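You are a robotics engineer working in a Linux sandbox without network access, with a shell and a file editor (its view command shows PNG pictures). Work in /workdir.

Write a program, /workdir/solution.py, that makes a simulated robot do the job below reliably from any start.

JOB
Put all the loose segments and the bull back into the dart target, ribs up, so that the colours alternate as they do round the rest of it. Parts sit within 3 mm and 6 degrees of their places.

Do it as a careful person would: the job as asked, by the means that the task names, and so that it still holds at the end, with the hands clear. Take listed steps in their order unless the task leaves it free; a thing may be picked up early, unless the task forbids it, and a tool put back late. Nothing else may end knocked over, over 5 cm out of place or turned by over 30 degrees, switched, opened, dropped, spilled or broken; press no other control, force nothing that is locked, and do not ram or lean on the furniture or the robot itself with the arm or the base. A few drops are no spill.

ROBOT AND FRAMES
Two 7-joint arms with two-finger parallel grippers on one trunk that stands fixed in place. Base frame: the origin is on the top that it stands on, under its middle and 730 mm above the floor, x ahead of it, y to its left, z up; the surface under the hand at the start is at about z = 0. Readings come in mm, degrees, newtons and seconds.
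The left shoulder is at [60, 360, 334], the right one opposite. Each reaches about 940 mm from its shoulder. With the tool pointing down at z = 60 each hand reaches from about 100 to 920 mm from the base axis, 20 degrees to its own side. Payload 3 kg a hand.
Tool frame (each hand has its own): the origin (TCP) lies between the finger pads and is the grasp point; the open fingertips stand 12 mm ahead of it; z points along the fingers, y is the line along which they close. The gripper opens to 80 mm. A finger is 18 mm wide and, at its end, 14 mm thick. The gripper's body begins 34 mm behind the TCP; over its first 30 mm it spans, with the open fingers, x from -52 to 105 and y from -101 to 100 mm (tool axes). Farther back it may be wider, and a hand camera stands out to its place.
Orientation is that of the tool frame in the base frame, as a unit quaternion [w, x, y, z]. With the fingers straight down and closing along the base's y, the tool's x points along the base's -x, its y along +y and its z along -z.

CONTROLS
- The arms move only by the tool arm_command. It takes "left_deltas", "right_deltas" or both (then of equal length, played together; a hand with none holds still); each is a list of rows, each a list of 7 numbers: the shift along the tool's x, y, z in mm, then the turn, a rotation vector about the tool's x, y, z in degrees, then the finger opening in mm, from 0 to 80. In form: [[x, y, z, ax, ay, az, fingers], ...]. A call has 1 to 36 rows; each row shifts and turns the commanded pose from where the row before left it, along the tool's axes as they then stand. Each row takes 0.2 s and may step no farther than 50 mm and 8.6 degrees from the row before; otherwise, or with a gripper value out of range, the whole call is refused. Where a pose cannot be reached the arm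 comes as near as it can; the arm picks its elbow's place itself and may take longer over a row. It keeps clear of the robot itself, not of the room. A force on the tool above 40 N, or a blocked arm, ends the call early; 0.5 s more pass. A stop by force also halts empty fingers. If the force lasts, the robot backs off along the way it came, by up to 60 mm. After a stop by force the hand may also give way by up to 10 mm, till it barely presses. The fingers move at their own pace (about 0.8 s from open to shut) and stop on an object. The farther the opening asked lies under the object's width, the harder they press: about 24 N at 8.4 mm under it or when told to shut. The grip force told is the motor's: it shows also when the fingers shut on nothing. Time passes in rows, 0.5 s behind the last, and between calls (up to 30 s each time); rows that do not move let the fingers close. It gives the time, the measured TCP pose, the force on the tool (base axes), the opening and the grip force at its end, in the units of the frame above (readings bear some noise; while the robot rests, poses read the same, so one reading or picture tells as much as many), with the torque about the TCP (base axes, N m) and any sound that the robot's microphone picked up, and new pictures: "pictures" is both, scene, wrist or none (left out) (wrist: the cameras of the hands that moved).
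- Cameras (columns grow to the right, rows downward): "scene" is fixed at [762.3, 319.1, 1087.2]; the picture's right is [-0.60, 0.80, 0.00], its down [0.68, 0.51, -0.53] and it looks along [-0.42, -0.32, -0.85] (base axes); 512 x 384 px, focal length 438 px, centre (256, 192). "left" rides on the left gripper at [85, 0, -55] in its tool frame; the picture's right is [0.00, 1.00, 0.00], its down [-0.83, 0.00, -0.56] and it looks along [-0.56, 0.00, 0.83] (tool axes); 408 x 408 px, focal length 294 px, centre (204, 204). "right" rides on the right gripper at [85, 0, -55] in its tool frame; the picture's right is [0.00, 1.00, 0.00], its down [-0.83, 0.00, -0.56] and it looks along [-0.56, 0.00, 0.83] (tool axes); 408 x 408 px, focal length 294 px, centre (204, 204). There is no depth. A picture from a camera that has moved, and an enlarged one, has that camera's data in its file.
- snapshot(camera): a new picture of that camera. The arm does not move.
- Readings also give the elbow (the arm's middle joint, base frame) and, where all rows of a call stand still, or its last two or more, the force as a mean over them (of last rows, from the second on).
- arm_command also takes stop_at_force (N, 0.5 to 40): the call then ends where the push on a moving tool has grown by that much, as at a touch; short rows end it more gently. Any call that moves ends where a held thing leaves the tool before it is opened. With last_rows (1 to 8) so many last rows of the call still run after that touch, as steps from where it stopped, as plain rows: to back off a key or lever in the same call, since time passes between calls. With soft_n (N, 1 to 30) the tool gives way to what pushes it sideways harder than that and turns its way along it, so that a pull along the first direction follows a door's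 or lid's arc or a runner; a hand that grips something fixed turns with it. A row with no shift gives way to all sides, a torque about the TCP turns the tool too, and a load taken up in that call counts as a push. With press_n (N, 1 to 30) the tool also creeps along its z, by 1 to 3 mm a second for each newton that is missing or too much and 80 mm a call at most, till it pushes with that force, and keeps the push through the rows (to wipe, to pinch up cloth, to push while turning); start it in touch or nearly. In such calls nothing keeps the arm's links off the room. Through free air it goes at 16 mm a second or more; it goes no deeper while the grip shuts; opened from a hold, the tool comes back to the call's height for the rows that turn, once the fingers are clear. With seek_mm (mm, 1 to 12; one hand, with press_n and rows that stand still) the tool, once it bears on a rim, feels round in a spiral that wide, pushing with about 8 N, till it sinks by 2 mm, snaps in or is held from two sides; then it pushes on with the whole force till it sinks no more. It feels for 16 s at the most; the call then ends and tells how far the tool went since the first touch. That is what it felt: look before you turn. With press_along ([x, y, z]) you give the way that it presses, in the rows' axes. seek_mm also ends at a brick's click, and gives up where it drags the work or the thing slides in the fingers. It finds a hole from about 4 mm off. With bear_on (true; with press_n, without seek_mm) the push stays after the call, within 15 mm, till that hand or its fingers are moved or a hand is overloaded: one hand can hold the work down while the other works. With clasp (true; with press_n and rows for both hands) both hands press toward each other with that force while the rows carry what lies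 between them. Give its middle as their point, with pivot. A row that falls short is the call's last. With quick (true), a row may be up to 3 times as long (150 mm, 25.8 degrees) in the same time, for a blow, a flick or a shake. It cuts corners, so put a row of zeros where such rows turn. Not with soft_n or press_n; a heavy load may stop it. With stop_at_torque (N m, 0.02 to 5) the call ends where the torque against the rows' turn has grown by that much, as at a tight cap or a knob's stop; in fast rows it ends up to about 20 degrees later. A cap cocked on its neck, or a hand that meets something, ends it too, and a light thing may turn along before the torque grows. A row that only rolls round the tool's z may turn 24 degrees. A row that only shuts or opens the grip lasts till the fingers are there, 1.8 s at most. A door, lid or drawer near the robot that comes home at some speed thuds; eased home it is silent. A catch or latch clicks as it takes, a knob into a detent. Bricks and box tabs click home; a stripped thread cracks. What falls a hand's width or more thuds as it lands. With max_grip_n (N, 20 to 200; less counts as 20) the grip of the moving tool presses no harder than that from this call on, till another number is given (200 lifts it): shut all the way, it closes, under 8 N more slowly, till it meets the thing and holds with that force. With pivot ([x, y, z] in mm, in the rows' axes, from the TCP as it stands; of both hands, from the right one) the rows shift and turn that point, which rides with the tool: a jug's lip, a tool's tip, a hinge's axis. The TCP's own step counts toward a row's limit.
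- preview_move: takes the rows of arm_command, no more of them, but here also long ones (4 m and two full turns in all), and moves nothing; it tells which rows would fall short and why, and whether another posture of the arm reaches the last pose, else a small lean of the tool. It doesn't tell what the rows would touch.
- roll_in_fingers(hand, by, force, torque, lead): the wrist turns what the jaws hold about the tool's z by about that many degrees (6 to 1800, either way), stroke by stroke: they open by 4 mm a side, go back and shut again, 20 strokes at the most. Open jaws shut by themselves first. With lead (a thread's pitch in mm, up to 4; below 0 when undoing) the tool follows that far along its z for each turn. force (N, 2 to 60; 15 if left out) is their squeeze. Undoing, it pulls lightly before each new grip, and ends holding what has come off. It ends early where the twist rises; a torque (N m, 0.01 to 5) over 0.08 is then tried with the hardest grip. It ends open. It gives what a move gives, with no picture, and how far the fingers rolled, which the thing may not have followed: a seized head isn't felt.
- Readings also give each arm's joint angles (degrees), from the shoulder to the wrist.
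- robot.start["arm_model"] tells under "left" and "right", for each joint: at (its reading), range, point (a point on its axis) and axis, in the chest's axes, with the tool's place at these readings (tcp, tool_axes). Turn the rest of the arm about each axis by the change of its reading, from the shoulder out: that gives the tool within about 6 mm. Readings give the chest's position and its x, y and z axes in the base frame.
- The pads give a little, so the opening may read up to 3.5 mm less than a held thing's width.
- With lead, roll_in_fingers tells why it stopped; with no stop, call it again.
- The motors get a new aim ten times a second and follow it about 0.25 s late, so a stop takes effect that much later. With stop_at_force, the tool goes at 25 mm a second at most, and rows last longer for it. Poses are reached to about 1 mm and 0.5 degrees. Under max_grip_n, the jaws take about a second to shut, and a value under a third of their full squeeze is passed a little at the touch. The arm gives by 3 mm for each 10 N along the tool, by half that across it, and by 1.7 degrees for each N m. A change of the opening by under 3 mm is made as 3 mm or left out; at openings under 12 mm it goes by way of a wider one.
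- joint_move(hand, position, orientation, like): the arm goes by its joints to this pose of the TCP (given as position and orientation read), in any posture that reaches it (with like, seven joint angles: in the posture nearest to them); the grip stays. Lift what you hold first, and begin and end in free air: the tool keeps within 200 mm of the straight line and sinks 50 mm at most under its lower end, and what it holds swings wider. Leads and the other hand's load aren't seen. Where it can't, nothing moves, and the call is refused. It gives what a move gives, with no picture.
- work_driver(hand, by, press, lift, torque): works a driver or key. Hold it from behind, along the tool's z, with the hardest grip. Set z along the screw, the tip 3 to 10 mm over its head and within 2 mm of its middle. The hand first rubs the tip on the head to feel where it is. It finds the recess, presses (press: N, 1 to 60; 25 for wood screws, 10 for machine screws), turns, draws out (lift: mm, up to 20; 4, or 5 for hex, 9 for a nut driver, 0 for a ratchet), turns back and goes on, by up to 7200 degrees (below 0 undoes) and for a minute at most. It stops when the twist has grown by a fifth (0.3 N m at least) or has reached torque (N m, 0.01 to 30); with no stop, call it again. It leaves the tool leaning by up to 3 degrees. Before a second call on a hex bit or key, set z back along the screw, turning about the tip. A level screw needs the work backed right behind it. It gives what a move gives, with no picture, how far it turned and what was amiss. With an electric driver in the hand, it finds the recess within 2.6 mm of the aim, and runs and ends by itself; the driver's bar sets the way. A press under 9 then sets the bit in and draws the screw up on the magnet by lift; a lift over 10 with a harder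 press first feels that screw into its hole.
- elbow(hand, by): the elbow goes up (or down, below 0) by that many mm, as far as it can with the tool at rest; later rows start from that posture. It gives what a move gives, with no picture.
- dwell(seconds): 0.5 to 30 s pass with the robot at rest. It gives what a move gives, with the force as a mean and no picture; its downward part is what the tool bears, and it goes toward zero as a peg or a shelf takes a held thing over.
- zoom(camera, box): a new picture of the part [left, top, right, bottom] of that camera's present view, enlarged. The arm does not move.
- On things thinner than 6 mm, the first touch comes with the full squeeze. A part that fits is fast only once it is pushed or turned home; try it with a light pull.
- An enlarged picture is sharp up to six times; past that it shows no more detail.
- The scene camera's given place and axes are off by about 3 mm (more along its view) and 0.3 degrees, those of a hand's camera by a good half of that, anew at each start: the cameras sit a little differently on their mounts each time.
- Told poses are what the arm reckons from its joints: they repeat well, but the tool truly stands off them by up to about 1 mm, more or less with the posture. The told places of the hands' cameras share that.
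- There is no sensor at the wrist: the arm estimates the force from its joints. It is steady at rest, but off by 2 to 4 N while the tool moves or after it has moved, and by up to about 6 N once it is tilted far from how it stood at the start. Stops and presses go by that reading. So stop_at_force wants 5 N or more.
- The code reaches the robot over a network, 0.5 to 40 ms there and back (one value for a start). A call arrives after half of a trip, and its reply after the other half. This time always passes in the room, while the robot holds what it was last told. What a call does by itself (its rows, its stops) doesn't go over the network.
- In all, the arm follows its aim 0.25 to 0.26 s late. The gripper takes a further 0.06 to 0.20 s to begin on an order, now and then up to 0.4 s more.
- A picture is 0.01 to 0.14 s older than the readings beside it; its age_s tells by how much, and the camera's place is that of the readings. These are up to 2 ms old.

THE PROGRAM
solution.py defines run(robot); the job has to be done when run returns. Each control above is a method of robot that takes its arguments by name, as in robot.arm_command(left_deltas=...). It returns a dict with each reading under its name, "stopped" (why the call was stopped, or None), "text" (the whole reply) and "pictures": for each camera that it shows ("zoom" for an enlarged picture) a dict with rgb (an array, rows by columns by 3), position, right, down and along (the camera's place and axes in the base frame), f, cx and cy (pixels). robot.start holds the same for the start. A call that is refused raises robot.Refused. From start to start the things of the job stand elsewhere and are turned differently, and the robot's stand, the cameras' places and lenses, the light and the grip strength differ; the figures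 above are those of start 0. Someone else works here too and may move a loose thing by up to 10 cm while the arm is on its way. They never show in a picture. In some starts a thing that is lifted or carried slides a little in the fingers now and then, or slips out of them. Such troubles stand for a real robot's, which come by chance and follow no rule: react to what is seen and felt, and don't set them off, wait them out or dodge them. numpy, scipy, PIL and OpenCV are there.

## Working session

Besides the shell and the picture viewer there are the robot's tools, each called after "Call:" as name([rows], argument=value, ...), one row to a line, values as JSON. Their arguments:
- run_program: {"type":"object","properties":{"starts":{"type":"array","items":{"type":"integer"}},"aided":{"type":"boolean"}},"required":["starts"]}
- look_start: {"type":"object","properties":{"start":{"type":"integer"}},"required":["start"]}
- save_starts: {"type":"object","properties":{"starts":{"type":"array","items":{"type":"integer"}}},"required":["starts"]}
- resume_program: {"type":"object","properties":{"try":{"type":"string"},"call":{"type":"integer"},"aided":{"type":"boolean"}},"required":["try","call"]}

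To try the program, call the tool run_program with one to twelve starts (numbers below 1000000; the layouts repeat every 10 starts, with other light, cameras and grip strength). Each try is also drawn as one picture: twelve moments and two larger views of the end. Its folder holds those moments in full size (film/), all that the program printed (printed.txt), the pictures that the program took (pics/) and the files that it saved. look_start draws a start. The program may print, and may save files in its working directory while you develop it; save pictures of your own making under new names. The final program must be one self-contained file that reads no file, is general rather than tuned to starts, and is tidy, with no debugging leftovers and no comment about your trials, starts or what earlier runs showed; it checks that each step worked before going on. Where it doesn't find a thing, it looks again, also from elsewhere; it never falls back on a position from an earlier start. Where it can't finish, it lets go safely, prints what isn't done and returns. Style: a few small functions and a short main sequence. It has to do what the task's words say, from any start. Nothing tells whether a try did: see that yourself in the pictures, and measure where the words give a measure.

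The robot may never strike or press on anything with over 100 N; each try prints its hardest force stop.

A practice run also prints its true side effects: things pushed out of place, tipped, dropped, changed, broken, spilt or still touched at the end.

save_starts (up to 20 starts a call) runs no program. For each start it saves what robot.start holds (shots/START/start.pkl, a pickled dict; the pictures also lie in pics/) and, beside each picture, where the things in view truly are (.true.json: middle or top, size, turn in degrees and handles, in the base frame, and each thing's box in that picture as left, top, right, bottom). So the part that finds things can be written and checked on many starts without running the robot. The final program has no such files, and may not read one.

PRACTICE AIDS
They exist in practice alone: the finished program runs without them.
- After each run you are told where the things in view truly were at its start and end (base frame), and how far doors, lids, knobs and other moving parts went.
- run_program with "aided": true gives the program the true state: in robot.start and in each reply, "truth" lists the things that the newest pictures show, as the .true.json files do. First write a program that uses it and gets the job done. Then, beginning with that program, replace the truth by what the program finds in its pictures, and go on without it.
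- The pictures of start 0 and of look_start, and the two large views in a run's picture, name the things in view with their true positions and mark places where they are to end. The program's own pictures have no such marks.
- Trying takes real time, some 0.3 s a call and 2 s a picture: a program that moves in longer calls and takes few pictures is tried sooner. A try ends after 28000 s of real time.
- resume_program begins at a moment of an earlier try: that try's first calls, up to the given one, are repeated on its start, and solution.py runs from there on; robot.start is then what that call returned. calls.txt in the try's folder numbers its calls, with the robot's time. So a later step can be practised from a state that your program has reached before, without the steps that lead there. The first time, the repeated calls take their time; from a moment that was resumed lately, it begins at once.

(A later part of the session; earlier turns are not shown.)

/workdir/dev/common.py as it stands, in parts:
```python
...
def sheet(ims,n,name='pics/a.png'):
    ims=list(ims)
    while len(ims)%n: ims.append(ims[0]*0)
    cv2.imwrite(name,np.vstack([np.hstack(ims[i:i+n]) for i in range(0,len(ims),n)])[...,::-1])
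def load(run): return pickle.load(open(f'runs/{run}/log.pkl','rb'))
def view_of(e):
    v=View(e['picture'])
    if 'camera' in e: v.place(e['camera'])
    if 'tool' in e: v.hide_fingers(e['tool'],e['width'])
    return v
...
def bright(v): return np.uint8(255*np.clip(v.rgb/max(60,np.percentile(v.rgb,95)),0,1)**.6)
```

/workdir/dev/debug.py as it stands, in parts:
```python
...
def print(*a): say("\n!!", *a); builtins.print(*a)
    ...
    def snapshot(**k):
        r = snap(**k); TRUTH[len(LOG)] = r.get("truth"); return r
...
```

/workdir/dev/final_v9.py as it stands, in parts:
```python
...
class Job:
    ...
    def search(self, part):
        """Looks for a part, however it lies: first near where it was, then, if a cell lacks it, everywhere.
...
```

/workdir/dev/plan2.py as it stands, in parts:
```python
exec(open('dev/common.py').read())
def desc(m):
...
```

```bash
cd /workdir && cp dev/final_v9.py solution.py; grep -n "" runs/040_start86/dev.txt | tail -75 | cut -c1-260
```

```text
1:board [ 399.2 -190.2    0.     0.     0.     9. ] 18
2:survey 18 views 19 parts 4 blocks ['black narrow segment at 379, -422 0.27']
3:
4:[v18 t107 c66] black wide segment at 486, -480 r y90 l26>26 w24/36 c3.6 -> [ 249.6 -166.5]  refit [ 0.6 -0.1  0.4] .90 .43 .39 .45 T0.7 w23.1 | P [ 0.  -0.1  0.3 -0.3 -0.   0.2] | P [-0.1  0.1  0.5  0.4  0.4 -0.2] | B [1.3 0.1 1. ] 0.89 T0.9 T6.4
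5:[v21 t145 c90] yellow wide segment at 333, -632 r y270 l-21>-21 w24/36 c2.2 -> [ 264.2 -121.4]  refit [ 1.  -0.7 -0.6] .93 .34 .40 .44 T-0.0 w23.1 | P [ 0.   0.6  0.8 -0.   0.1  0.6] | P [ 0.  -0.2 -0.1  0.2  0.3 -0.5] | B [1.6 0.9 0.5] 0.7 T1.2 T5.3
6:[v24 t185 c116] yellow wide segment at 168, 164 r y0 l26>26 w8/20 c7.8 -> [ 249.6 -213.9]  refit [1.1 0.4 0.1] .94 .34 .36 .41 T-0.1 w6.9 | P [-0.2  0.   0.8 -0.   0.3  0.1] | P [ 0.4 -0.   0.8  0.  -0.6 -0.1] | B [0.8 0.4 0.8] 0.82 T0.3 T6.5
7:[v27 t234 c147] yellow narrow segment at 522, 93 l y90 l0>0 w24/36 c0.4 -> [ 323.6 -202.2]  refit [ 0. -0.  0.] .09 .02 .10 .03
8:  search yellow narrow segment at 522, 93 c 153 v 28
9:   locate 5 views 0.88
10:   inspect [599.1  74.2  22. ] True v 34 [593.6  73.6  13. ] x,z [10.  -0.6  0. ] [ 0.  0. 10.]
11:[v34 t263 c169] yellow narrow segment at 605, 73 l y90 l0>0 w24/36 c0.4 -> [ 323.6 -202.2]  refit [ 0.4 -0.5 -0.5] .73 .06 .24 .06 T0.4 w23.1 | P [-0.4  0.1  0.4 -0.5 -0.  -0. ] | P [ 0.3  1.3  0.6  0.5 -0.3  0.5] | B [ 1.2 -0.4  1.1] 0.76 T0.2 T6.3
12:[v37 t303 c191] yellow narrow segment at 426, 295 l y270 l0>0 w24/36 c1.0 -> [ 331.  -155.5]  refit [ 0.8 -0.7  0.5] .86 .04 .29 .06 T0.8 w23.1 | P [-0.3 -0.  -0.1  0.6 -0.1 -0.1] | P [-0.1 -1.4  1.  -1.   0.4  0. ] | B [1.8 0.5 1.2] 0.76 T0.6 T6.5
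13:[v40 t342 c214] black narrow segment at 342, -537 r y90 l26>26 w24/36 c2.5 -> [ 323.6 -178.2]  refit [ 0.6 -0.4  0.5] .96 .09 .28 .06 T0.9 w23.1 | P [-0.5  0.1 -0.2  0.1 -0.  -0.3] | P [ 0.1  0.4  0.4 -0.5  0.3  0. ] | B [ 0.9 -0.4  0.9] 0.86 T0.8 T6.4
14:[v43 t384 c242] black narrow segment at 379, -422 r y270 l26>26 w24/36 c6.6 -> [ 331.  -224.9]  refit [ 0.  0. -0.] .24 .26 .22 .18
15:  search black narrow segment at 379, -422 c 246 v 44
16:   locate 5 views 0.12
17:   inspect [ 281.3 -384.3   22. ] False v 50  x,z [ 9.9 -1.3  0. ] [ 0.  0. 10.]
18:   locate 5 views 0.09
19:   inspect [ 367.4 -420.2   22. ] False v 55  x,z [ 9.9 -1.3  0. ] [ 0.  0. 10.]
20:[v55 t451 c289] black narrow segment at 215, 296 r y0 l-26>-26 w20/32 c5.9 -> [594.   73.2] RELAY refit [ 1.3 -1.1  0.3] .94 .18 .21 .17 T-0.1 w19.3 T3.4 refit [0.5 0.2 0.3] .93 .07 .16 .13
21:[v57 t493 c312] black narrow segment at 594, 74 l y90 l0>0 w24/36 c0.0 -> [ 331.  -224.9]  refit [-0.4  0.5 -0.5] .75 .06 .23 .09 T0.4 w23.1 | P [-0.4 -0.4  0.3 -0.5 -0.4  0.4] | P [ 0.1 -0.1 -0.4 -0.5  0.2 -0.5] | B [ 1.4 -0.5  1.1] 0.76 T13.5 SEEK [ 0.5  
22:[v60 t542 c341] red long ring segment at 479, 199 l y0 l0>0 w20/32 c0.0 -> [ 213.5 -160.8]  refit [-0.6  0.5 -0.7] .71 .16 .39 .11 T-0.1 w19.1 | P [-0.9  0.   0.7  0.   2.7  0.4] | P [ 0.1  0.   0.   0.   0.4 -0.1] | B [1.  0.4 1.4] 0.74 T0.2 T6.3
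23:[v63 t579 c365] green long ring segment at 332, 96 l y0 l0>0 w20/32 c0.8 -> [ 231.7 -104.9]  refit [-0.5 -0.7  0.2] .72 .11 .37 .14 T0.0 w19.1 | P [-0.2 -0.1  0.9  0.2  2.3 -0.3] | P [ 0.8  0.2  0.8  0.2 -0.4 -0.3] | B [1.2 0.9 1.8] 0.73 T0.7 T6.5
24:[v66 t614 c387] green long ring segment at 278, -463 r y90 l26>26 w15/28 c8.7 -> [583.6  68.1] RELAY refit [ 0.1 -1.2 -0.3] .82 .13 .50 .15 T0.9 w14.5 T4.3 refit [-0.1 -0.8 -0.5] .90 .10 .42 .11
25:[v68 t653 c408] green long ring segment at 584, 69 l y180 l0>0 w20/32 c0.1 -> [ 213.5 -219.6]  refit [-0.6 -0.2  0.1] .68 .10 .37 .20 T0.6 w19.1 | P [-0.5  0.1  0.9 -0.  -0.1  0. ] | P [ 0.3 -0.1 -0.4 -0.  -2.8  0.6] | B [ 2.1 -0.7  1.1] 0.78 T13.4 SEEK [-0
26:[v71 t704 c438] red long ring segment at 229, -543 r y360 l38>38 w58/70 c8.8 -> [583.6  68.1] RELAY refit [-0.3 -1.   0.7] .88 .14 .33 .15 T0.6 w56.9 T3.6 refit [-0.  -0.  -0.2] .87 .10 .34 .12
27:[v73 t744 c462] red long ring segment at 584, 68 l y180 l0>0 w20/32 c0.4 -> [ 231.7 -275.6]  refit [0.1 0.4 0.1] .68 .11 .37 .17 T0.5 w19.1 | P [-0.5 -0.   0.6  0.  -0.5  0. ] | P [-0.7  0.  -0.2  0.   1.1  0.1] | B [ 1.6 -0.1  0.3] 0.77 T-0.0 T6.3
28:[v76 t786 c490] green bull ring at 641, -468 r y90 l0>0 w42/54 c0.8 -> [ 399.2 -190.2]  refit [ 0.2  0.5 -6.2] .84 T-0.2 w40.3 | P [-0.   0.5  0.8 -0.9  0.   0.1] | P [-0.   1.1  2.7  0.3 -0.1  0. ] | B [ 0.9 -0.5  0.8] 0.72 T16.5 SEEK [-0.7 -0.8  2.4] T6.6
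29:[v79 t831 c518] green short ring segment at 489, -569 r y90 l13>13 w8/20 c2.1 -> [ 296.7 -138. ]  refit [ 0.8 -0.7 -0.7] .90 .15 .48 .23 T0.5 w6.9 | P [-0.1  0.7 -0.8  0.   0.2  0.1] | P [-0.1  0.8  0.9 -0.5 -0.   0.4] | B [ 0.8 -0.4  0.7] 0.76 T0.5 T6.5
30:[v82 t867 c542] green short ring segment at 260, 99 l y270 l13>13 w8/20 c1.9 -> [ 285.6 -208.2]  refit [ 0.2 -0.5  2.3] .87 .18 .50 .20 T-0.9 w6.9 | P [-0.   0.6  0.1 -0.   0.1 -0.2] | P [ 0.1 -0.8  0.6  0.3 -0.2 -0.1] | B [1.6 0.6 1.2] 0.72 T0.2 T6.5
31:[v85 t905 c567] red short ring segment at 121, 72 r y270 l-21>-21 w8/20 c4.8 -> [ 285.6 -172.2]  refit [ 0.1 -0.7  2.1] .80 .22 .55 .26 T0.9 w6.9 | P [-0.3  0.5  0.2  2.6  0.1  1.2] | P [ 0.  -0.8  0.2 -0.4  0.1  0.3] | B [1.6 0.7 0.6] 0.51 T1.6 T6.6
32:[v88 t965 c594] red bull plug at 239, 42 r y225 l0>0 w16/28 c0.8 -> [ 399.2 -190.2]  refit [0.1 0.4 0.1] .89 T0.1 w14.7 | P [-0.2 -0.1  0.5  0.6 -0.5 -0. ] | P [-0.5 -0.5  0.8  0.7 -0.5 -0. ] | B [ 0.6 -0.4  0.7] 0.71 T1.0 T6.5
33:[v91 t1003 c617] black wide segment at 120, -524 r y360 l58>58 w8/20 c10.6 -> [332.4  94.7] RELAY refit [-0.3 -0.4  0.5] .97 .37 .31 .34 T0.0 w7.1 T3.1 refit [ 0.4  1.  -0.1] .98 .36 .29 .34
34:[v93 t1046 c639] black wide segment at 333, 94 l y180 l0>0 w8/20 c0.8 -> [ 264.2 -259. ]  refit [-0.1  0.   0. ] .94 .29 .29 .30 T-0.6 w7.1 | P [-0.2  0.   1.1  0.1  0.5  0.1] | P [-0.5 -0.1 -0.1  0.   0.7 -0.2] | B [2.  0.2 1.1] 0.81 T0.3 T6.4
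35:[v96 t1089 c667] red short ring segment at 175, -339 l y172 l-31>-30 w20/35 c27.3 -> [583.6  68.1] RELAY
36:!! red short ring segment at 175, -339: joint_move was refused: it found no way there; nothing moved
37:
38:  search red short ring segment at 175, -339 c 673 v 96
39:   locate 3 views 0.92
40:   inspect [ 177.9 -339.9   22. ] True v 100 [ 176.3 -340.5   13. ] x,z [-9.7  2.5  0. ] [ 0.  0. 10.]
41:[v100 t1126 c686] red short ring segment at 176, -340 l y165 l-29>-30 w20/35 c37.2 -> [583.6  68.1] RELAY
42:!! red short ring segment at 176, -340: joint_move was refused: it found no way there; nothing moved
43:
44:  search red short ring segment at 176, -340 c 696 v 100
45:   locate 3 views 0.92
46:   inspect [ 178.  -340.5   22. ] True v 104 [ 176.8 -340.6   13. ] x,z [-9.7  2.4  0. ] [ 0.  0. 10.]
47:[v104 t1174 c709] red short ring segment at 176, -340 l y196 l-30>-30 w21/70 c28.2 -> [583.6  68.1] RELAY refit [-0.4 -0.1 -0.8] .85 .26 .53 .26 T0.8
48:!! red short ring segment at 177, -340: the fingers don't hold the part
49:
50:  search red short ring segment at 177, -340 c 724 v 105
51:   locate 3 views -0.98
52:   inspect [ 177.2 -340.6   22. ] False v 109  x,z [-9.7  2.6  0. ] [ 0.  0. 10.]
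53:  search red short ring segment at 297, -242 c 774 v 119
54:   locate 5 views -1.32
55:   inspect [ 297.2 -242.2   22. ] False v 125  x,z [-8.9 -4.5  0. ] [ 0.  0. 10.]
56:  search red short ring segment at 297, -242 c 833 v 135
57:   locate 5 views -1.28
58:   inspect [ 297.2 -242.2   22. ] False v 141  x,z [-8.9 -4.5  0. ] [ 0.  0. 10.]
59:  search red short ring segment at 297, -242 c 892 v 151
60:   locate 5 views -1.27
61:   inspect [ 297.2 -242.2   22. ] False v 157  x,z [-8.9 -4.5  0. ] [ 0.  0. 10.]
62:!! not done: red short ring segment at 297, -242
63:
64:wall 865 cpu 220 robot 1534
```

View /workdir/runs/040_start86/film.png

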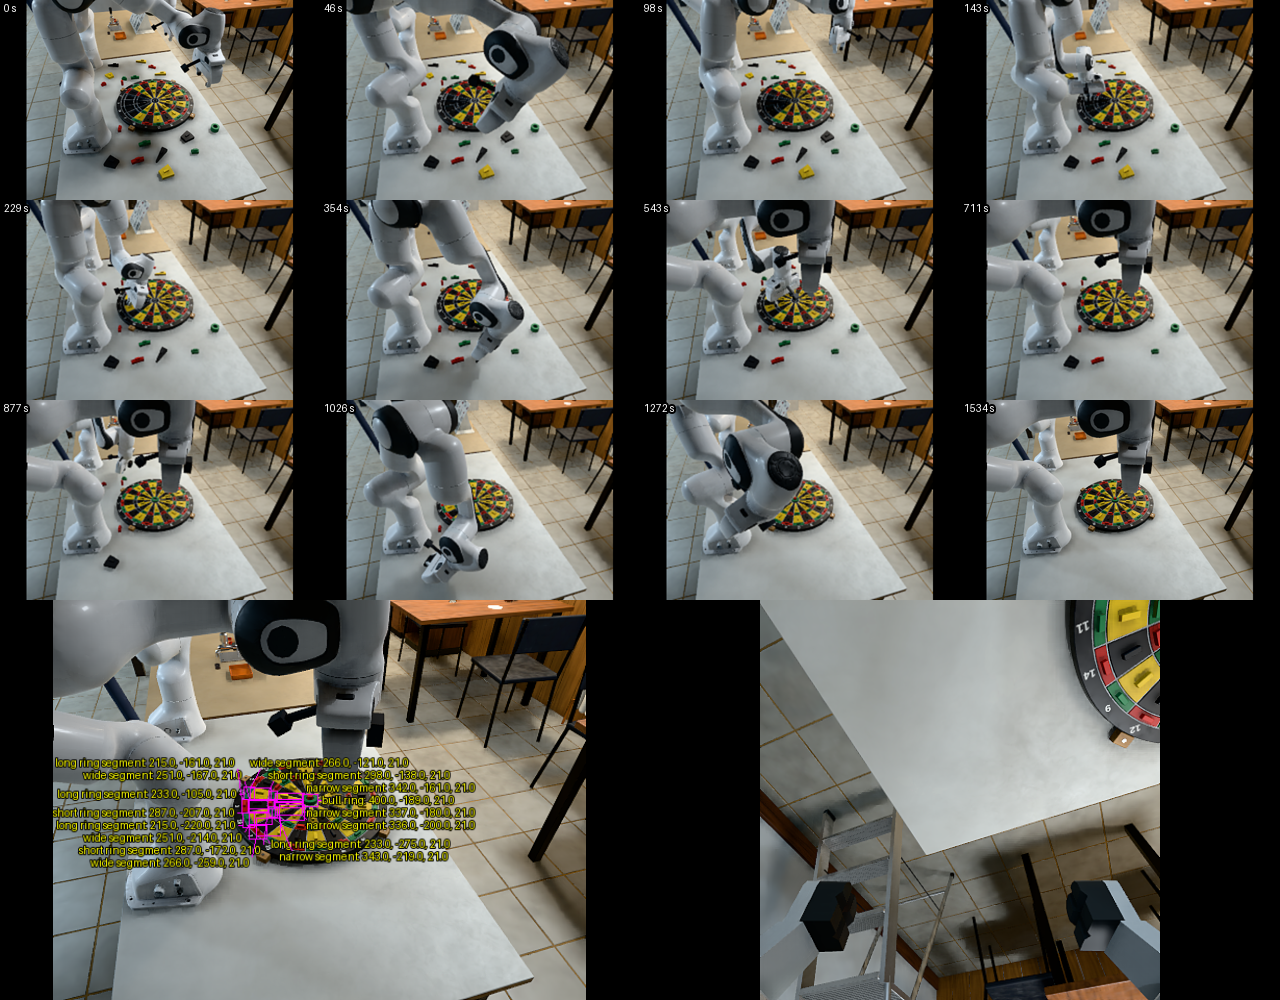

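```bash
cd /workdir && awk '($1>=665 && $1<=675) || ($1>=686 && $1<=698) || ($1>=709 && $1<=726)' runs/040_start86/calls_dev.txt | cut -c1-270; python - <<'E'
exec(open('dev/common.py').read())
L=load('040_start86')
ims=[]
for n in list(range(101,121)):
    v=view_of(L[n]); im=bright(v).copy(); cv2.putText(im,str(n),(2,16),0,.6,(255,0,255),2); ims.append(cv2.resize(im,(340,340),interpolation=cv2.INTER_AREA))
sheet(ims,5)
E
```

```text
665 1086.6 l arm_command {'stop_at_force': 5} goal [ 266.2 -258.6   40.   175.    42.1    0. ] miss [-0.9 -0.5  6.4] 0.3 q [ 68.9  41.7   2.9 102.2  -3.1  36.3 -79.4] F [-1.6, -1.8, 0.9] w 0.0 stopped in row 13 (left hand): the force on the tool changed by as muc
666 1087.8 l arm_command {'stop_at_force': 5} goal [ 266.2 -258.6   40.   175.    42.1    0. ] miss [-0.9 -0.5  6.4] 0.3 q [ 68.9  41.7   2.9 102.2  -3.1  36.3 -79.4] F [-1.1, -2.2, 0.5] w 0.0 stopped in row 3 (left hand): the force on the tool changed by as much
667 1088.7 l arm_command {} goal [ 266.2 -258.6   85.   175.    42.1    0. ] miss [ 0.   0.7 -0.5] 0.3 q [ 68.5  37.1   3.3 103.8  -3.5  39.  -79.1] F [-1.2, -0.8, -0.5] w 0.0 
668 1105.6 l arm_command {} goal [ 266.2 -258.6   85.   175.    42.1    0. ] miss [-0.1  0.6 -0.1] 0.3 q [ 68.5  37.1   3.3 103.7  -3.4  39.1 -79.1] F [-1.2, -1.0, -0.2] w 35.1 
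669 1107.2 l joint_move {} goal [ 400.3 -213.1   97.1  170.9   30.2  -22.3] miss [-0.2  0.3 -0.1] 0.3 q [  40.    40.5   18.7   98.7    4.8   44.3 -109.1] F [-0.3, -0.1, -1.4] w 35.1 
669 1107.2 l joint_move {} goal [ 185.5 -337.5   78.9 -169.7   31.1   47.8] miss [214.6 124.7  18.1] 43.3 q [  40.    40.5   18.7   98.7    4.8   44.3 -109.1] F [-0.3, -0.1, -1.4] w 35.1 
670 1108.0 l arm_command {} goal [ 400.1 -212.8   98.5  171.    29.8  -22.2] miss [ 0.3 -0.1 -0.3] 0.1 q [  40.    40.3   18.6   98.7    4.7   44.4 -109. ] F [-1.6, -0.5, -1.1] w 35.1 
671 1108.9 l arm_command {} goal [ 400.1 -212.8   98.5  171.    29.8  -22.2] miss [ 0.3 -0.1 -0.3] 0.1 q [  40.    40.3   18.6   98.7    4.7   44.4 -109. ] F [-1.5, -0.4, -1.1] w 42.0 
672 1109.7 l arm_command {} goal [ 400.4 -212.9  111.2  170.9   29.9  -22.2] miss [-0.3  0.3 -0.4] 0.1 q [  39.7   38.9   19.    99.     4.8   45.5 -108.8] F [-2.2, -0.7, -1.7] w 42.0 
673 1110.8 l arm_command {} goal [ 400.4 -212.9  111.2  170.9   29.9  -22.2] miss [-0.3  0.3 -0.4] 0.1 q [  39.7   38.9   19.    98.9    4.9   45.5 -108.8] F [-2.1, -0.7, -1.5] w 80.0 
674 1113.5 l joint_move {} goal [ 565.7   49.4  321.7 -140.2 -110.6  -12. ] miss [ 0.2 -0.9 -0.4] 0.1 q [ 34.4   7.7  -0.8 110.8  -8.7  60.4 -65.5] F [-1.4, 0.2, -1.6] w 80.0 
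675 1115.2 l joint_move {} goal [523.5 367.2 464.5  56.7 166.9  18.9] miss [-0.8 -0.1  0.3] 0.4 q [ 30.6 -23.7 -22.6 123.2 -21.2  74.7 -23. ] F [-1.0, -1.6, -0.6] w 80.0 
687 1147.0 l arm_command {} goal [359.  580.2 425.3 -34.3 176.5  -0.7] miss [ 0.4 -0.1 -0.3] 0.3 q [ 25.7 -53.2 -44.  135.3 -33.4  88.6  18.6] F [-0.7, -0.6, -0.8] w 34.2 
688 1148.5 r joint_move {} goal [ 380.1 -325.9  287.8   37.  -156.4   34. ] miss [ 0.5 -0.7  0. ] 0.6 q [ 33.5 -27.3 -14.7 150.9 -27.7  77.6   6.6] F [0.0, 2.9, 0.0] w 80.0 
689 1150.3 r joint_move {} goal [ 359.  -580.1  425.3   34.3  176.5    0.7] miss [-0.5 -1.  -0.2] 0.3 q [ 27.4 -54.6 -44.9 135.  -34.5  89.6  19.4] F [1.0, 1.4, -0.2] w 80.0 
690 1152.0 l joint_move {} goal [ 512.3  398.7  493.9  -48.  -169.5  -28.3] miss [ 0.4 -0.2 -0.5] 0.4 q [ 30.9 -23.4 -22.6 118.5 -27.5  83.9 -18.7] F [-1.7, 1.3, -0.2] w 34.2 
691 1153.6 l joint_move {} goal [ 568.9   87.8  398.4 -124.1 -111.9  -29. ] miss [-0.3 -1.4 -0.7] 0.2 q [ 39.2   6.3  -4.2 101.5 -21.3  79.2 -55.6] F [-0.7, 0.1, 2.5] w 34.2 
692 1155.3 l joint_move {} goal [ 430.3 -190.   212.2 -163.8  -31.7    0.2] miss [-0.4 -0.1  0. ] 0.1 q [ 42.4  35.7  19.3  84.9 -16.   74.3 -92.4] F [-0.9, -0.3, -0.4] w 34.2 
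692 1155.3 l joint_move {} goal [ 187.3 -340.3   77.3  167.7  -40.6  -46.7] miss [242.6 150.2 134.9] 58.9 q [ 42.4  35.7  19.3  84.9 -16.   74.3 -92.4] F [-0.9, -0.3, -0.4] w 34.2 
693 1156.1 l arm_command {} goal [ 429.9 -190.1  213.7 -163.9  -31.8    0.2] miss [-0.1 -0.2 -0.4] 0.0 q [ 42.4  35.6  19.3  84.8 -16.   74.5 -92.5] F [-0.4, 0.7, -0.5] w 34.2 
694 1157.0 l arm_command {} goal [ 429.9 -190.1  213.7 -163.9  -31.8    0.2] miss [ 0.  -0.1 -0.5] 0.0 q [ 42.4  35.6  19.3  84.8 -16.   74.5 -92.5] F [-0.4, 0.7, -0.6] w 41.4 
695 1157.8 l arm_command {} goal [ 429.9 -190.2  213.2 -163.9  -31.8    0.2] miss [0. 0. 0.] 0.0 q [ 42.4  35.6  19.3  84.8 -16.   74.5 -92.5] F [-0.4, 0.7, -0.5] w 41.4 
696 1158.9 l arm_command {} goal [ 429.9 -190.2  213.2 -163.9  -31.8    0.2] miss [0. 0. 0.] 0.0 q [ 42.4  35.6  19.3  84.8 -16.   74.5 -92.5] F [-0.4, 0.7, -0.5] w 80.0 
697 1161.4 l joint_move {} goal [ 566.3   86.6  406.  -124.1 -112.1  -30.3] miss [-0.2 -0.8 -0. ] 0.1 q [ 31.9   5.5   3.9 101.4 -22.8  79.9 -54.5] F [-1.6, 1.3, 0.7] w 80.0 
698 1163.0 l joint_move {} goal [ 508.5  398.7  502.2  -47.7 -170.1  -29.4] miss [-0.5 -0.4 -0.3] 0.3 q [ 30.4 -24.6 -21.7 118.5 -27.8  84.3 -17.8] F [-1.1, -1.7, 0.9] w 80.0 
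710 1197.8 l arm_command {} goal [359.  580.2 425.3 -34.3 176.5  -0.7] miss [-0.2  0.5  0.3] 0.2 q [ 25.4 -52.9 -43.9 135.1 -33.2  88.7  17.9] F [-0.3, -1.0, 1.1] w 69.9 
711 1199.6 r joint_move {} goal [ 380.1 -326.8  289.    36.8 -156.6   34.8] miss [-0.1 -0.5  0.4] 0.1 q [ 33.  -27.6 -13.8 151.1 -28.3  77.9   6.9] F [0.7, 2.9, -2.5] w 80.0 
712 1201.9 r joint_move {} goal [ 359.  -580.1  425.3   34.3  176.5    0.7] miss [ 0.3  1.1 -0.3] 0.2 q [ 27.4 -54.6 -44.7 135.1 -34.4  89.6  19.7] F [-1.1, 2.8, 1.3] w 80.0 
713 1204.3 l joint_move {} goal [ 507.   402.5  484.9  -38.2 -172.5  -27.9] miss [ 0.3  0.4 -0.2] 0.2 q [ 28.5 -24.  -21.4 120.3 -26.7  82.8 -12.6] F [-2.9, 0.5, 1.1] w 69.9 
714 1206.0 l joint_move {} goal [ 563.3  105.4  385.4 -110.1 -127.3  -29.9] miss [ 0.4  0.2 -0.3] 0.2 q [ 38.4   4.6  -4.9 105.2 -21.2  77.9 -42.2] F [-0.7, -0.2, 0.8] w 69.9 
715 1207.5 l joint_move {} goal [ 430.6 -164.6  202.7 -154.1  -61.3   -2.4] miss [ 0.2  0.7 -0.4] 0.3 q [ 39.3  33.4  20.5  90.2 -15.8  72.8 -72. ] F [-1.6, -1.0, 0.6] w 69.9 
716 1209.0 l joint_move {} goal [ 187.3 -320.    80.5 -167.8   -0.6   45.1] miss [-0.3  1.1 -0.2] 0.4 q [  45.3   61.7   40.4   75.4   -9.3   67.5 -102.3] F [-1.1, -0.9, -1.5] w 69.9 
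718 1211.2 l arm_command {} goal [ 188.  -320.2   80.5 -167.6    0.5   45. ] miss [ 0.5 -0.6 -0.1] 0.2 q [  45.3   62.    40.5   74.7   -9.4   67.7 -103. ] F [-1.9, 1.0, -1.1] w 69.9 
719 1215.1 l arm_command {'stop_at_force': 5} goal [ 188.  -320.2   32.5 -167.6    0.5   45. ] miss [0.  0.2 0.8] 0.2 q [  46.7   66.7   38.9   72.8  -10.6   65.  -104.2] F [-1.6, -0.5, -1.0] w 69.9 
720 1216.6 l arm_command {} goal [ 188.  -320.2   32.5 -167.6    0.5   45. ] miss [0.1 0.2 0.9] 0.2 q [  46.7   66.7   38.9   72.8  -10.6   65.  -104.2] F [-1.6, -0.5, -1.1] w 0.0 
721 1217.4 l arm_command {} goal [ 188.1 -320.    34.9 -167.8    0.5   44.9] miss [0.2 0.2 0.4] 0.0 q [  46.7   66.5   38.9   72.9  -10.6   65.1 -104.1] F [-1.0, 1.0, -1.7] w 0.0 
722 1218.3 l arm_command {} goal [ 188.1 -320.    34.9 -167.8    0.5   44.9] miss [0.2 0.2 0.3] 0.0 q [  46.7   66.5   38.9   72.9  -10.6   65.1 -104.1] F [-1.0, 1.0, -1.7] w 14.1 
723 1219.6 l arm_command {} goal [ 188.3 -319.8  111.8 -167.8    0.5   44.9] miss [ 0.5 -0.3  1.3] 0.1 q [  44.3   58.9   41.8   75.8   -8.7   69.7 -102.1] F [-2.4, -0.2, -2.4] w 14.1 
724 1221.0 l arm_command {} goal [ 188.3 -319.8  111.8 -167.8    0.5   44.9] miss [ 0.3 -0.3  1. ] 0.0 q [  44.3   59.    41.8   75.7   -8.7   69.7 -102.1] F [-2.4, -0.2, -2.4] w 79.8 
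725 1222.8 l joint_move {} goal [ 424.8 -163.6  230.  -154.1  -61.7   -3.7] miss [ 0.5  0.1 -0.3] 0.2 q [ 39.6  30.7  20.8  90.3 -15.6  75.  -71.6] F [-1.3, -1.3, 0.6] w 79.8 
726 1224.4 l joint_move {} goal [ 552.7  105.7  407.8 -109.5 -128.6  -31.1] miss [ 0.   0.9 -0.1] 0.4 q [ 33.2   1.8   1.2 105.6 -21.6  79.5 -41.1] F [0.9, -0.3, 1.4] w 79.8 
```

View /workdir/pics/a.png

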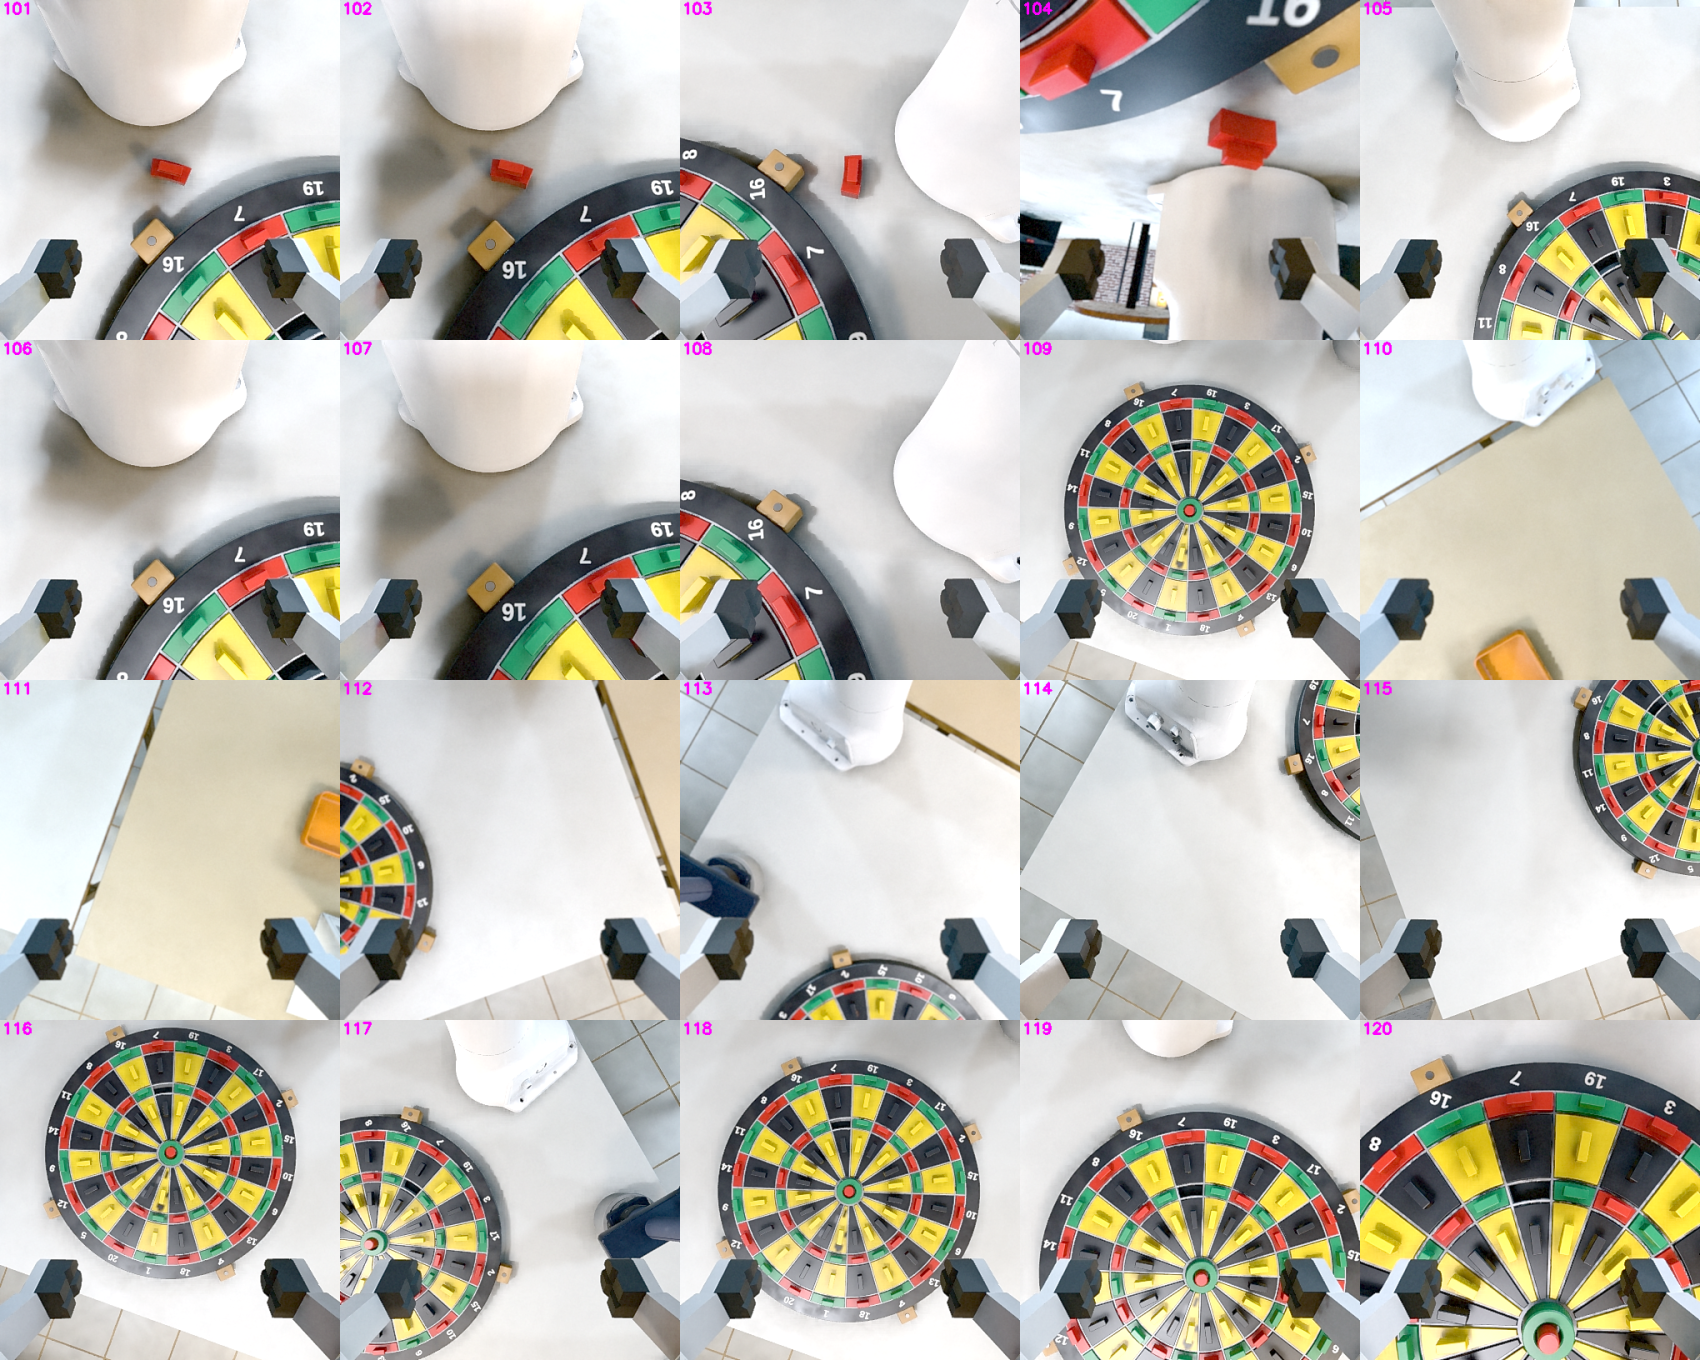

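```bash
cd /workdir && cat dev/probe.py | head -30; sed -n '716,724p' runs/040_start86/calls.txt; cat > solution.py <<'E'
import numpy as np, cv2
def run(robot):
    ims=[]
    def shot(tag):
        r=robot.snapshot(camera="left"); im=r["pictures"]["left"]["rgb"][...,::-1].copy(); cv2.putText(im,tag,(2,16),0,.6,(255,0,255),2); ims.append(im)
        print(tag,[(t["name"],t.get("centre")) for t in r.get("truth",[]) if "short" in t["name"] and t["centre"][0]<230])
    print(robot.start["left_position"],robot.start["left_grip_width"])
    shot("before")
    r=robot.arm_command(left_deltas=[[0,0,0,0,0,0,0]]); print(r["text"]); shot("shut")
    robot.arm_command(left_deltas=[[0,0,0,0,0,0,0]]); shot("shut")
    cv2.imwrite("probe.png",np.hstack(ims))
E
```

```text
import pickle
exec(open('src/a_base.py').read()+open('src/b_chain.py').read())
np.set_printoptions(precision=0,suppress=True,linewidth=200)
d=pickle.load(open('shots/0/start.pkl','rb')); F=Chain(d,'right').foot
groups={'old':HAND,'corner':np.array([(x,y,z,0) for x in(-30,30) for y in(-101,101) for z in(-34,-100)],float),
'box':np.array([(-52,y,z,0) for y in(-20,20) for z in(-40,-75)],float),'fing':np.array([(x,y,z,0) for x in(-9,9) for y in(-24,24) for z in(12,-20)],float),
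'cam':np.array([(105,y,z,0) for y in(-20,20) for z in(-45,-70)],float)}
for h,az,dh,lean,op,r,G,q,txt in pickle.load(open('runs/010_start0/probe.pkl','rb')):
    print(h,az,dh,lean,r,{k:int(gap(np.c_[moved(G,g[:,:3]),g[:,3]],F)) for k,g in groups.items()})
716 1209.0 s joint_move
717 1209.0 s snapshot
718 1211.2 s arm_command
719 1215.1 s arm_command
720 1216.6 s arm_command
721 1217.4 s arm_command
722 1218.3 s arm_command
723 1219.6 s arm_command
724 1221.0 s arm_command
```

Call:
resume_program(try="040_start86", call=719, aided=true)

```text
start 86: the program ran to its end; ended at 1216 s after 5 calls; force stops 0; side effects: none; picture: runs/041_start86/film.png
truly, at the start (base frame, mm): narrow segment middle [414.0, 298.0, 13.0], turned -109.0 degrees; short ring segment middle [490.0, -569.0, 13.0], turned -12.0 degrees; wide segment middle [168.0, 164.0, 13.0], turned 23.0 degrees; long ring segment middle [332.0, 94.0, 13.0], turned -8.0 degrees; narrow segment middle [334.0, -545.0, 13.0], turned -45.0 degrees; short ring segment middle [177.0, -340.0, 13.0], turned 75.0 degrees; wide segment middle [485.0, -480.0, 13.0], turned -67.0 degrees; long ring segment middle [230.0, -544.0, 13.0], turned 5.0 degrees; narrow segment middle [510.0, 93.0, 13.0], turned -93.0 degrees; short ring segment middle [260.0, 99.0, 13.0], turned 150.0 degrees; wide segment middle [333.0, -632.0, 13.0], turned -76.0 degrees; long ring segment middle [279.0, -464.0, 13.0], turned 3.0 degrees; narrow segment middle [204.0, 298.0, 13.0], turned -105.0 degrees; short ring segment middle [121.0, 71.0, 13.0], turned 17.0 degrees; wide segment middle [121.0, -524.0, 13.0], turned 52.0 degrees; long ring segment middle [477.0, 198.0, 13.0], turned -36.0 degrees
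truly, at the end (base frame, mm): short ring segment middle [47.0, -266.0, 8.0], turned 58.0 degrees; long ring segment middle [233.0, -275.0, 21.0], turned 117.0 degrees; narrow segment middle [336.0, -200.0, 21.0], turned 99.0 degrees; narrow segment middle [343.0, -219.0, 21.0], turned 117.0 degrees; bull ring middle [400.0, -189.0, 21.0], turned -174.0 degrees; bull plug middle [400.0, -190.0, 26.0], turned -163.0 degrees
[187.8, -319.9, 32.6] 69.9
before [('short ring segment', [177.0, -340.0, 13.0])]
time: 1215.2
left_position: [187.8, -319.9, 32.8]
left_orientation: [-0.057, 0.964, -0.002, -0.259]
left_force: [-1.7, 0.4, -1.2]
left_mean force: [-1.63, 0.43, -1.2]
left_moment: [-0.24, -0.17, 0.22]
left_grip_width: 0.0
left_finger_force: 19.9
left_joint angles: [46.6, 66.9, 39.1, 72.7, -10.8, 65.2, -103.9]
left_elbow: [239.1, 94.8, 399.0]
right_position: [358.7, -580.0, 425.5]
right_orientation: [0.003, 0.19, 0.982, 0.005]
right_force: [-1.1, 0.8, -1.4]
right_mean force: [-1.08, 0.89, -1.26]
right_moment: [-0.14, -0.08, 0.04]
right_grip_width: 80.0
right_finger_force: 0.1
right_joint angles: [27.2, -54.6, -44.6, 135.1, -34.5, 89.5, 19.4]
right_elbow: [-112.0, -514.0, 565.0]
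left joints allow a turn about the tool's z of: [20.0, -50.0]
chest position: [-0.0, -0.0, 334.0]
chest axes: [[1.0, 0.0, 0.0], [0.0, 1.0, 0.0], [0.0, 0.0, 1.0]]
shut [('short ring segment', [47.0, -266.0, 8.0])]
shut [('short ring segment', [47.0, -266.0, 8.0])]
```

```bash
cd /workdir && cp dev/final_v9.py solution.py; grep -c "" /dev/null; grep -H "refused" runs/0[234]*/printed.txt | cut -c1-170; echo; python - <<'E'
import glob,re
rows=[]
for f in sorted(glob.glob('runs/0[234]*/dev.txt')):
    if int(f[5:8])<26: continue
    L=open(f).read().split('\n')
    for i,l in enumerate(L):
        m=re.search(r'\] (.*) at (-?\d+), (-?\d+) (\w) y(\d+) l(-?\d+)>(-?\d+) w(\d+)/(\d+) c([\d.]+)',l)
        if m:
            w,o=int(m[8]),int(m[9]); nxt=' '.join(L[i+1:i+4]); bad=re.search(r'!! [^:]*: ([^[]{0,28})',nxt.split('[v')[0])
            if o-w>19 or (abs(int(m[2])-176)<5 and abs(int(m[3])+340)<5): print(f[5:-8],m[1],m[2],m[3],m[4],'y',m[5],'l',m[6],'w',w,o,'c',m[10],bad[1] if bad else '')
E
```

```text
0
runs/026_start46/printed.txt:red short ring segment at 173, -341: joint_move was refused: it found no way there; nothing moved
runs/026_start46/printed.txt:red short ring segment at 176, -341: joint_move was refused: it found no way there; nothing moved
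runs/030_start56/printed.txt:red short ring segment at 175, -340: joint_move was refused: it found no way there; nothing moved
runs/031_start66/printed.txt:red short ring segment at 176, -341: joint_move was refused: it found no way there; nothing moved
runs/031_start66/printed.txt:red short ring segment at 176, -340: joint_move was refused: it found no way there; nothing moved
runs/039_start86/printed.txt:red short ring segment at 176, -339: joint_move was refused: it found no way there; nothing moved
runs/040_start86/printed.txt:red short ring segment at 175, -339: joint_move was refused: it found no way there; nothing moved
runs/040_start86/printed.txt:red short ring segment at 176, -340: joint_move was refused: it found no way there; nothing moved

026_start35 black wide segment -17 -217 l y 204 l 54 w 11 31 c 25.7 
026_start46 red short ring segment 173 -341 l y 177 l -30 w 20 41 c 26.5 joint_move was refused: it f
026_start46 red short ring segment 176 -341 l y 165 l -30 w 20 27 c 39.2 joint_move was refused: it f
026_start46 red short ring segment 175 -341 l y 172 l -30 w 20 41 c 42.4 
027_start38 red short ring segment 177 -286 l y 1 l -19 w 35 61 c 11.6 
028_start55 black wide segment -21 -214 l y 192 l 53 w 9 60 c 23.6 
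030_start36 red short ring segment 176 -340 l y 170 l -28 w 21 37 c 25.3 
030_start42 red short ring segment 107 39 r y 90 l -34 w 16 36 c 9.1 
030_start56 red short ring segment 175 -340 l y 165 l -28 w 21 27 c 30.3 joint_move was refused: it f
030_start56 red short ring segment 176 -340 l y 172 l -28 w 20 40 c 36.8 
031_start51 black narrow segment 143 -46 l y 93 l -21 w 24 54 c 13.9 
031_start53 yellow wide segment 73 154 r y 90 l -6 w 53 80 c 14.6 
031_start66 red short ring segment 176 -341 l y 165 l -30 w 20 26 c 26.9 joint_move was refused: it f
031_start66 red short ring segment 176 -340 l y 165 l -30 w 20 27 c 37.9 joint_move was refused: it f
031_start66 red short ring segment 176 -341 l y 194 l -30 w 21 76 c 27.0 
032_start53 yellow wide segment 73 154 r y 270 l 10 w 52 79 c 14.5 
032_start6 red short ring segment 174 -340 l y 175 l -29 w 20 40 c 25.3 
032_start6 red short ring segment 176 -341 l y 174 l -30 w 20 43 c 20.6 
032_start63 yellow wide segment 73 154 r y 90 l -6 w 52 80 c 9.2 
038_start105 red short ring segment 255 403 r y 90 l -14 w 16 60 c 13.5 
038_start106 red short ring segment 175 -339 l y 168 l -29 w 20 33 c 23.1 
038_start117 black narrow segment 58 117 r y 181 l 30 w 28 60 c 12.7 
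040_start86 red short ring segment 175 -339 l y 172 l -31 w 20 35 c 27.3 joint_move was refused: it f
040_start86 red short ring segment 176 -340 l y 165 l -29 w 20 35 c 37.2 joint_move was refused: it f
040_start86 red short ring segment 176 -340 l y 196 l -30 w 21 70 c 28.2 the fingers don't hold the p
040_start96 red short ring segment 176 -341 l y 176 l -30 w 20 46 c 19.7 
040_start96 red short ring segment 177 -340 l y 177 l -30 w 20 30 c 25.1 
```

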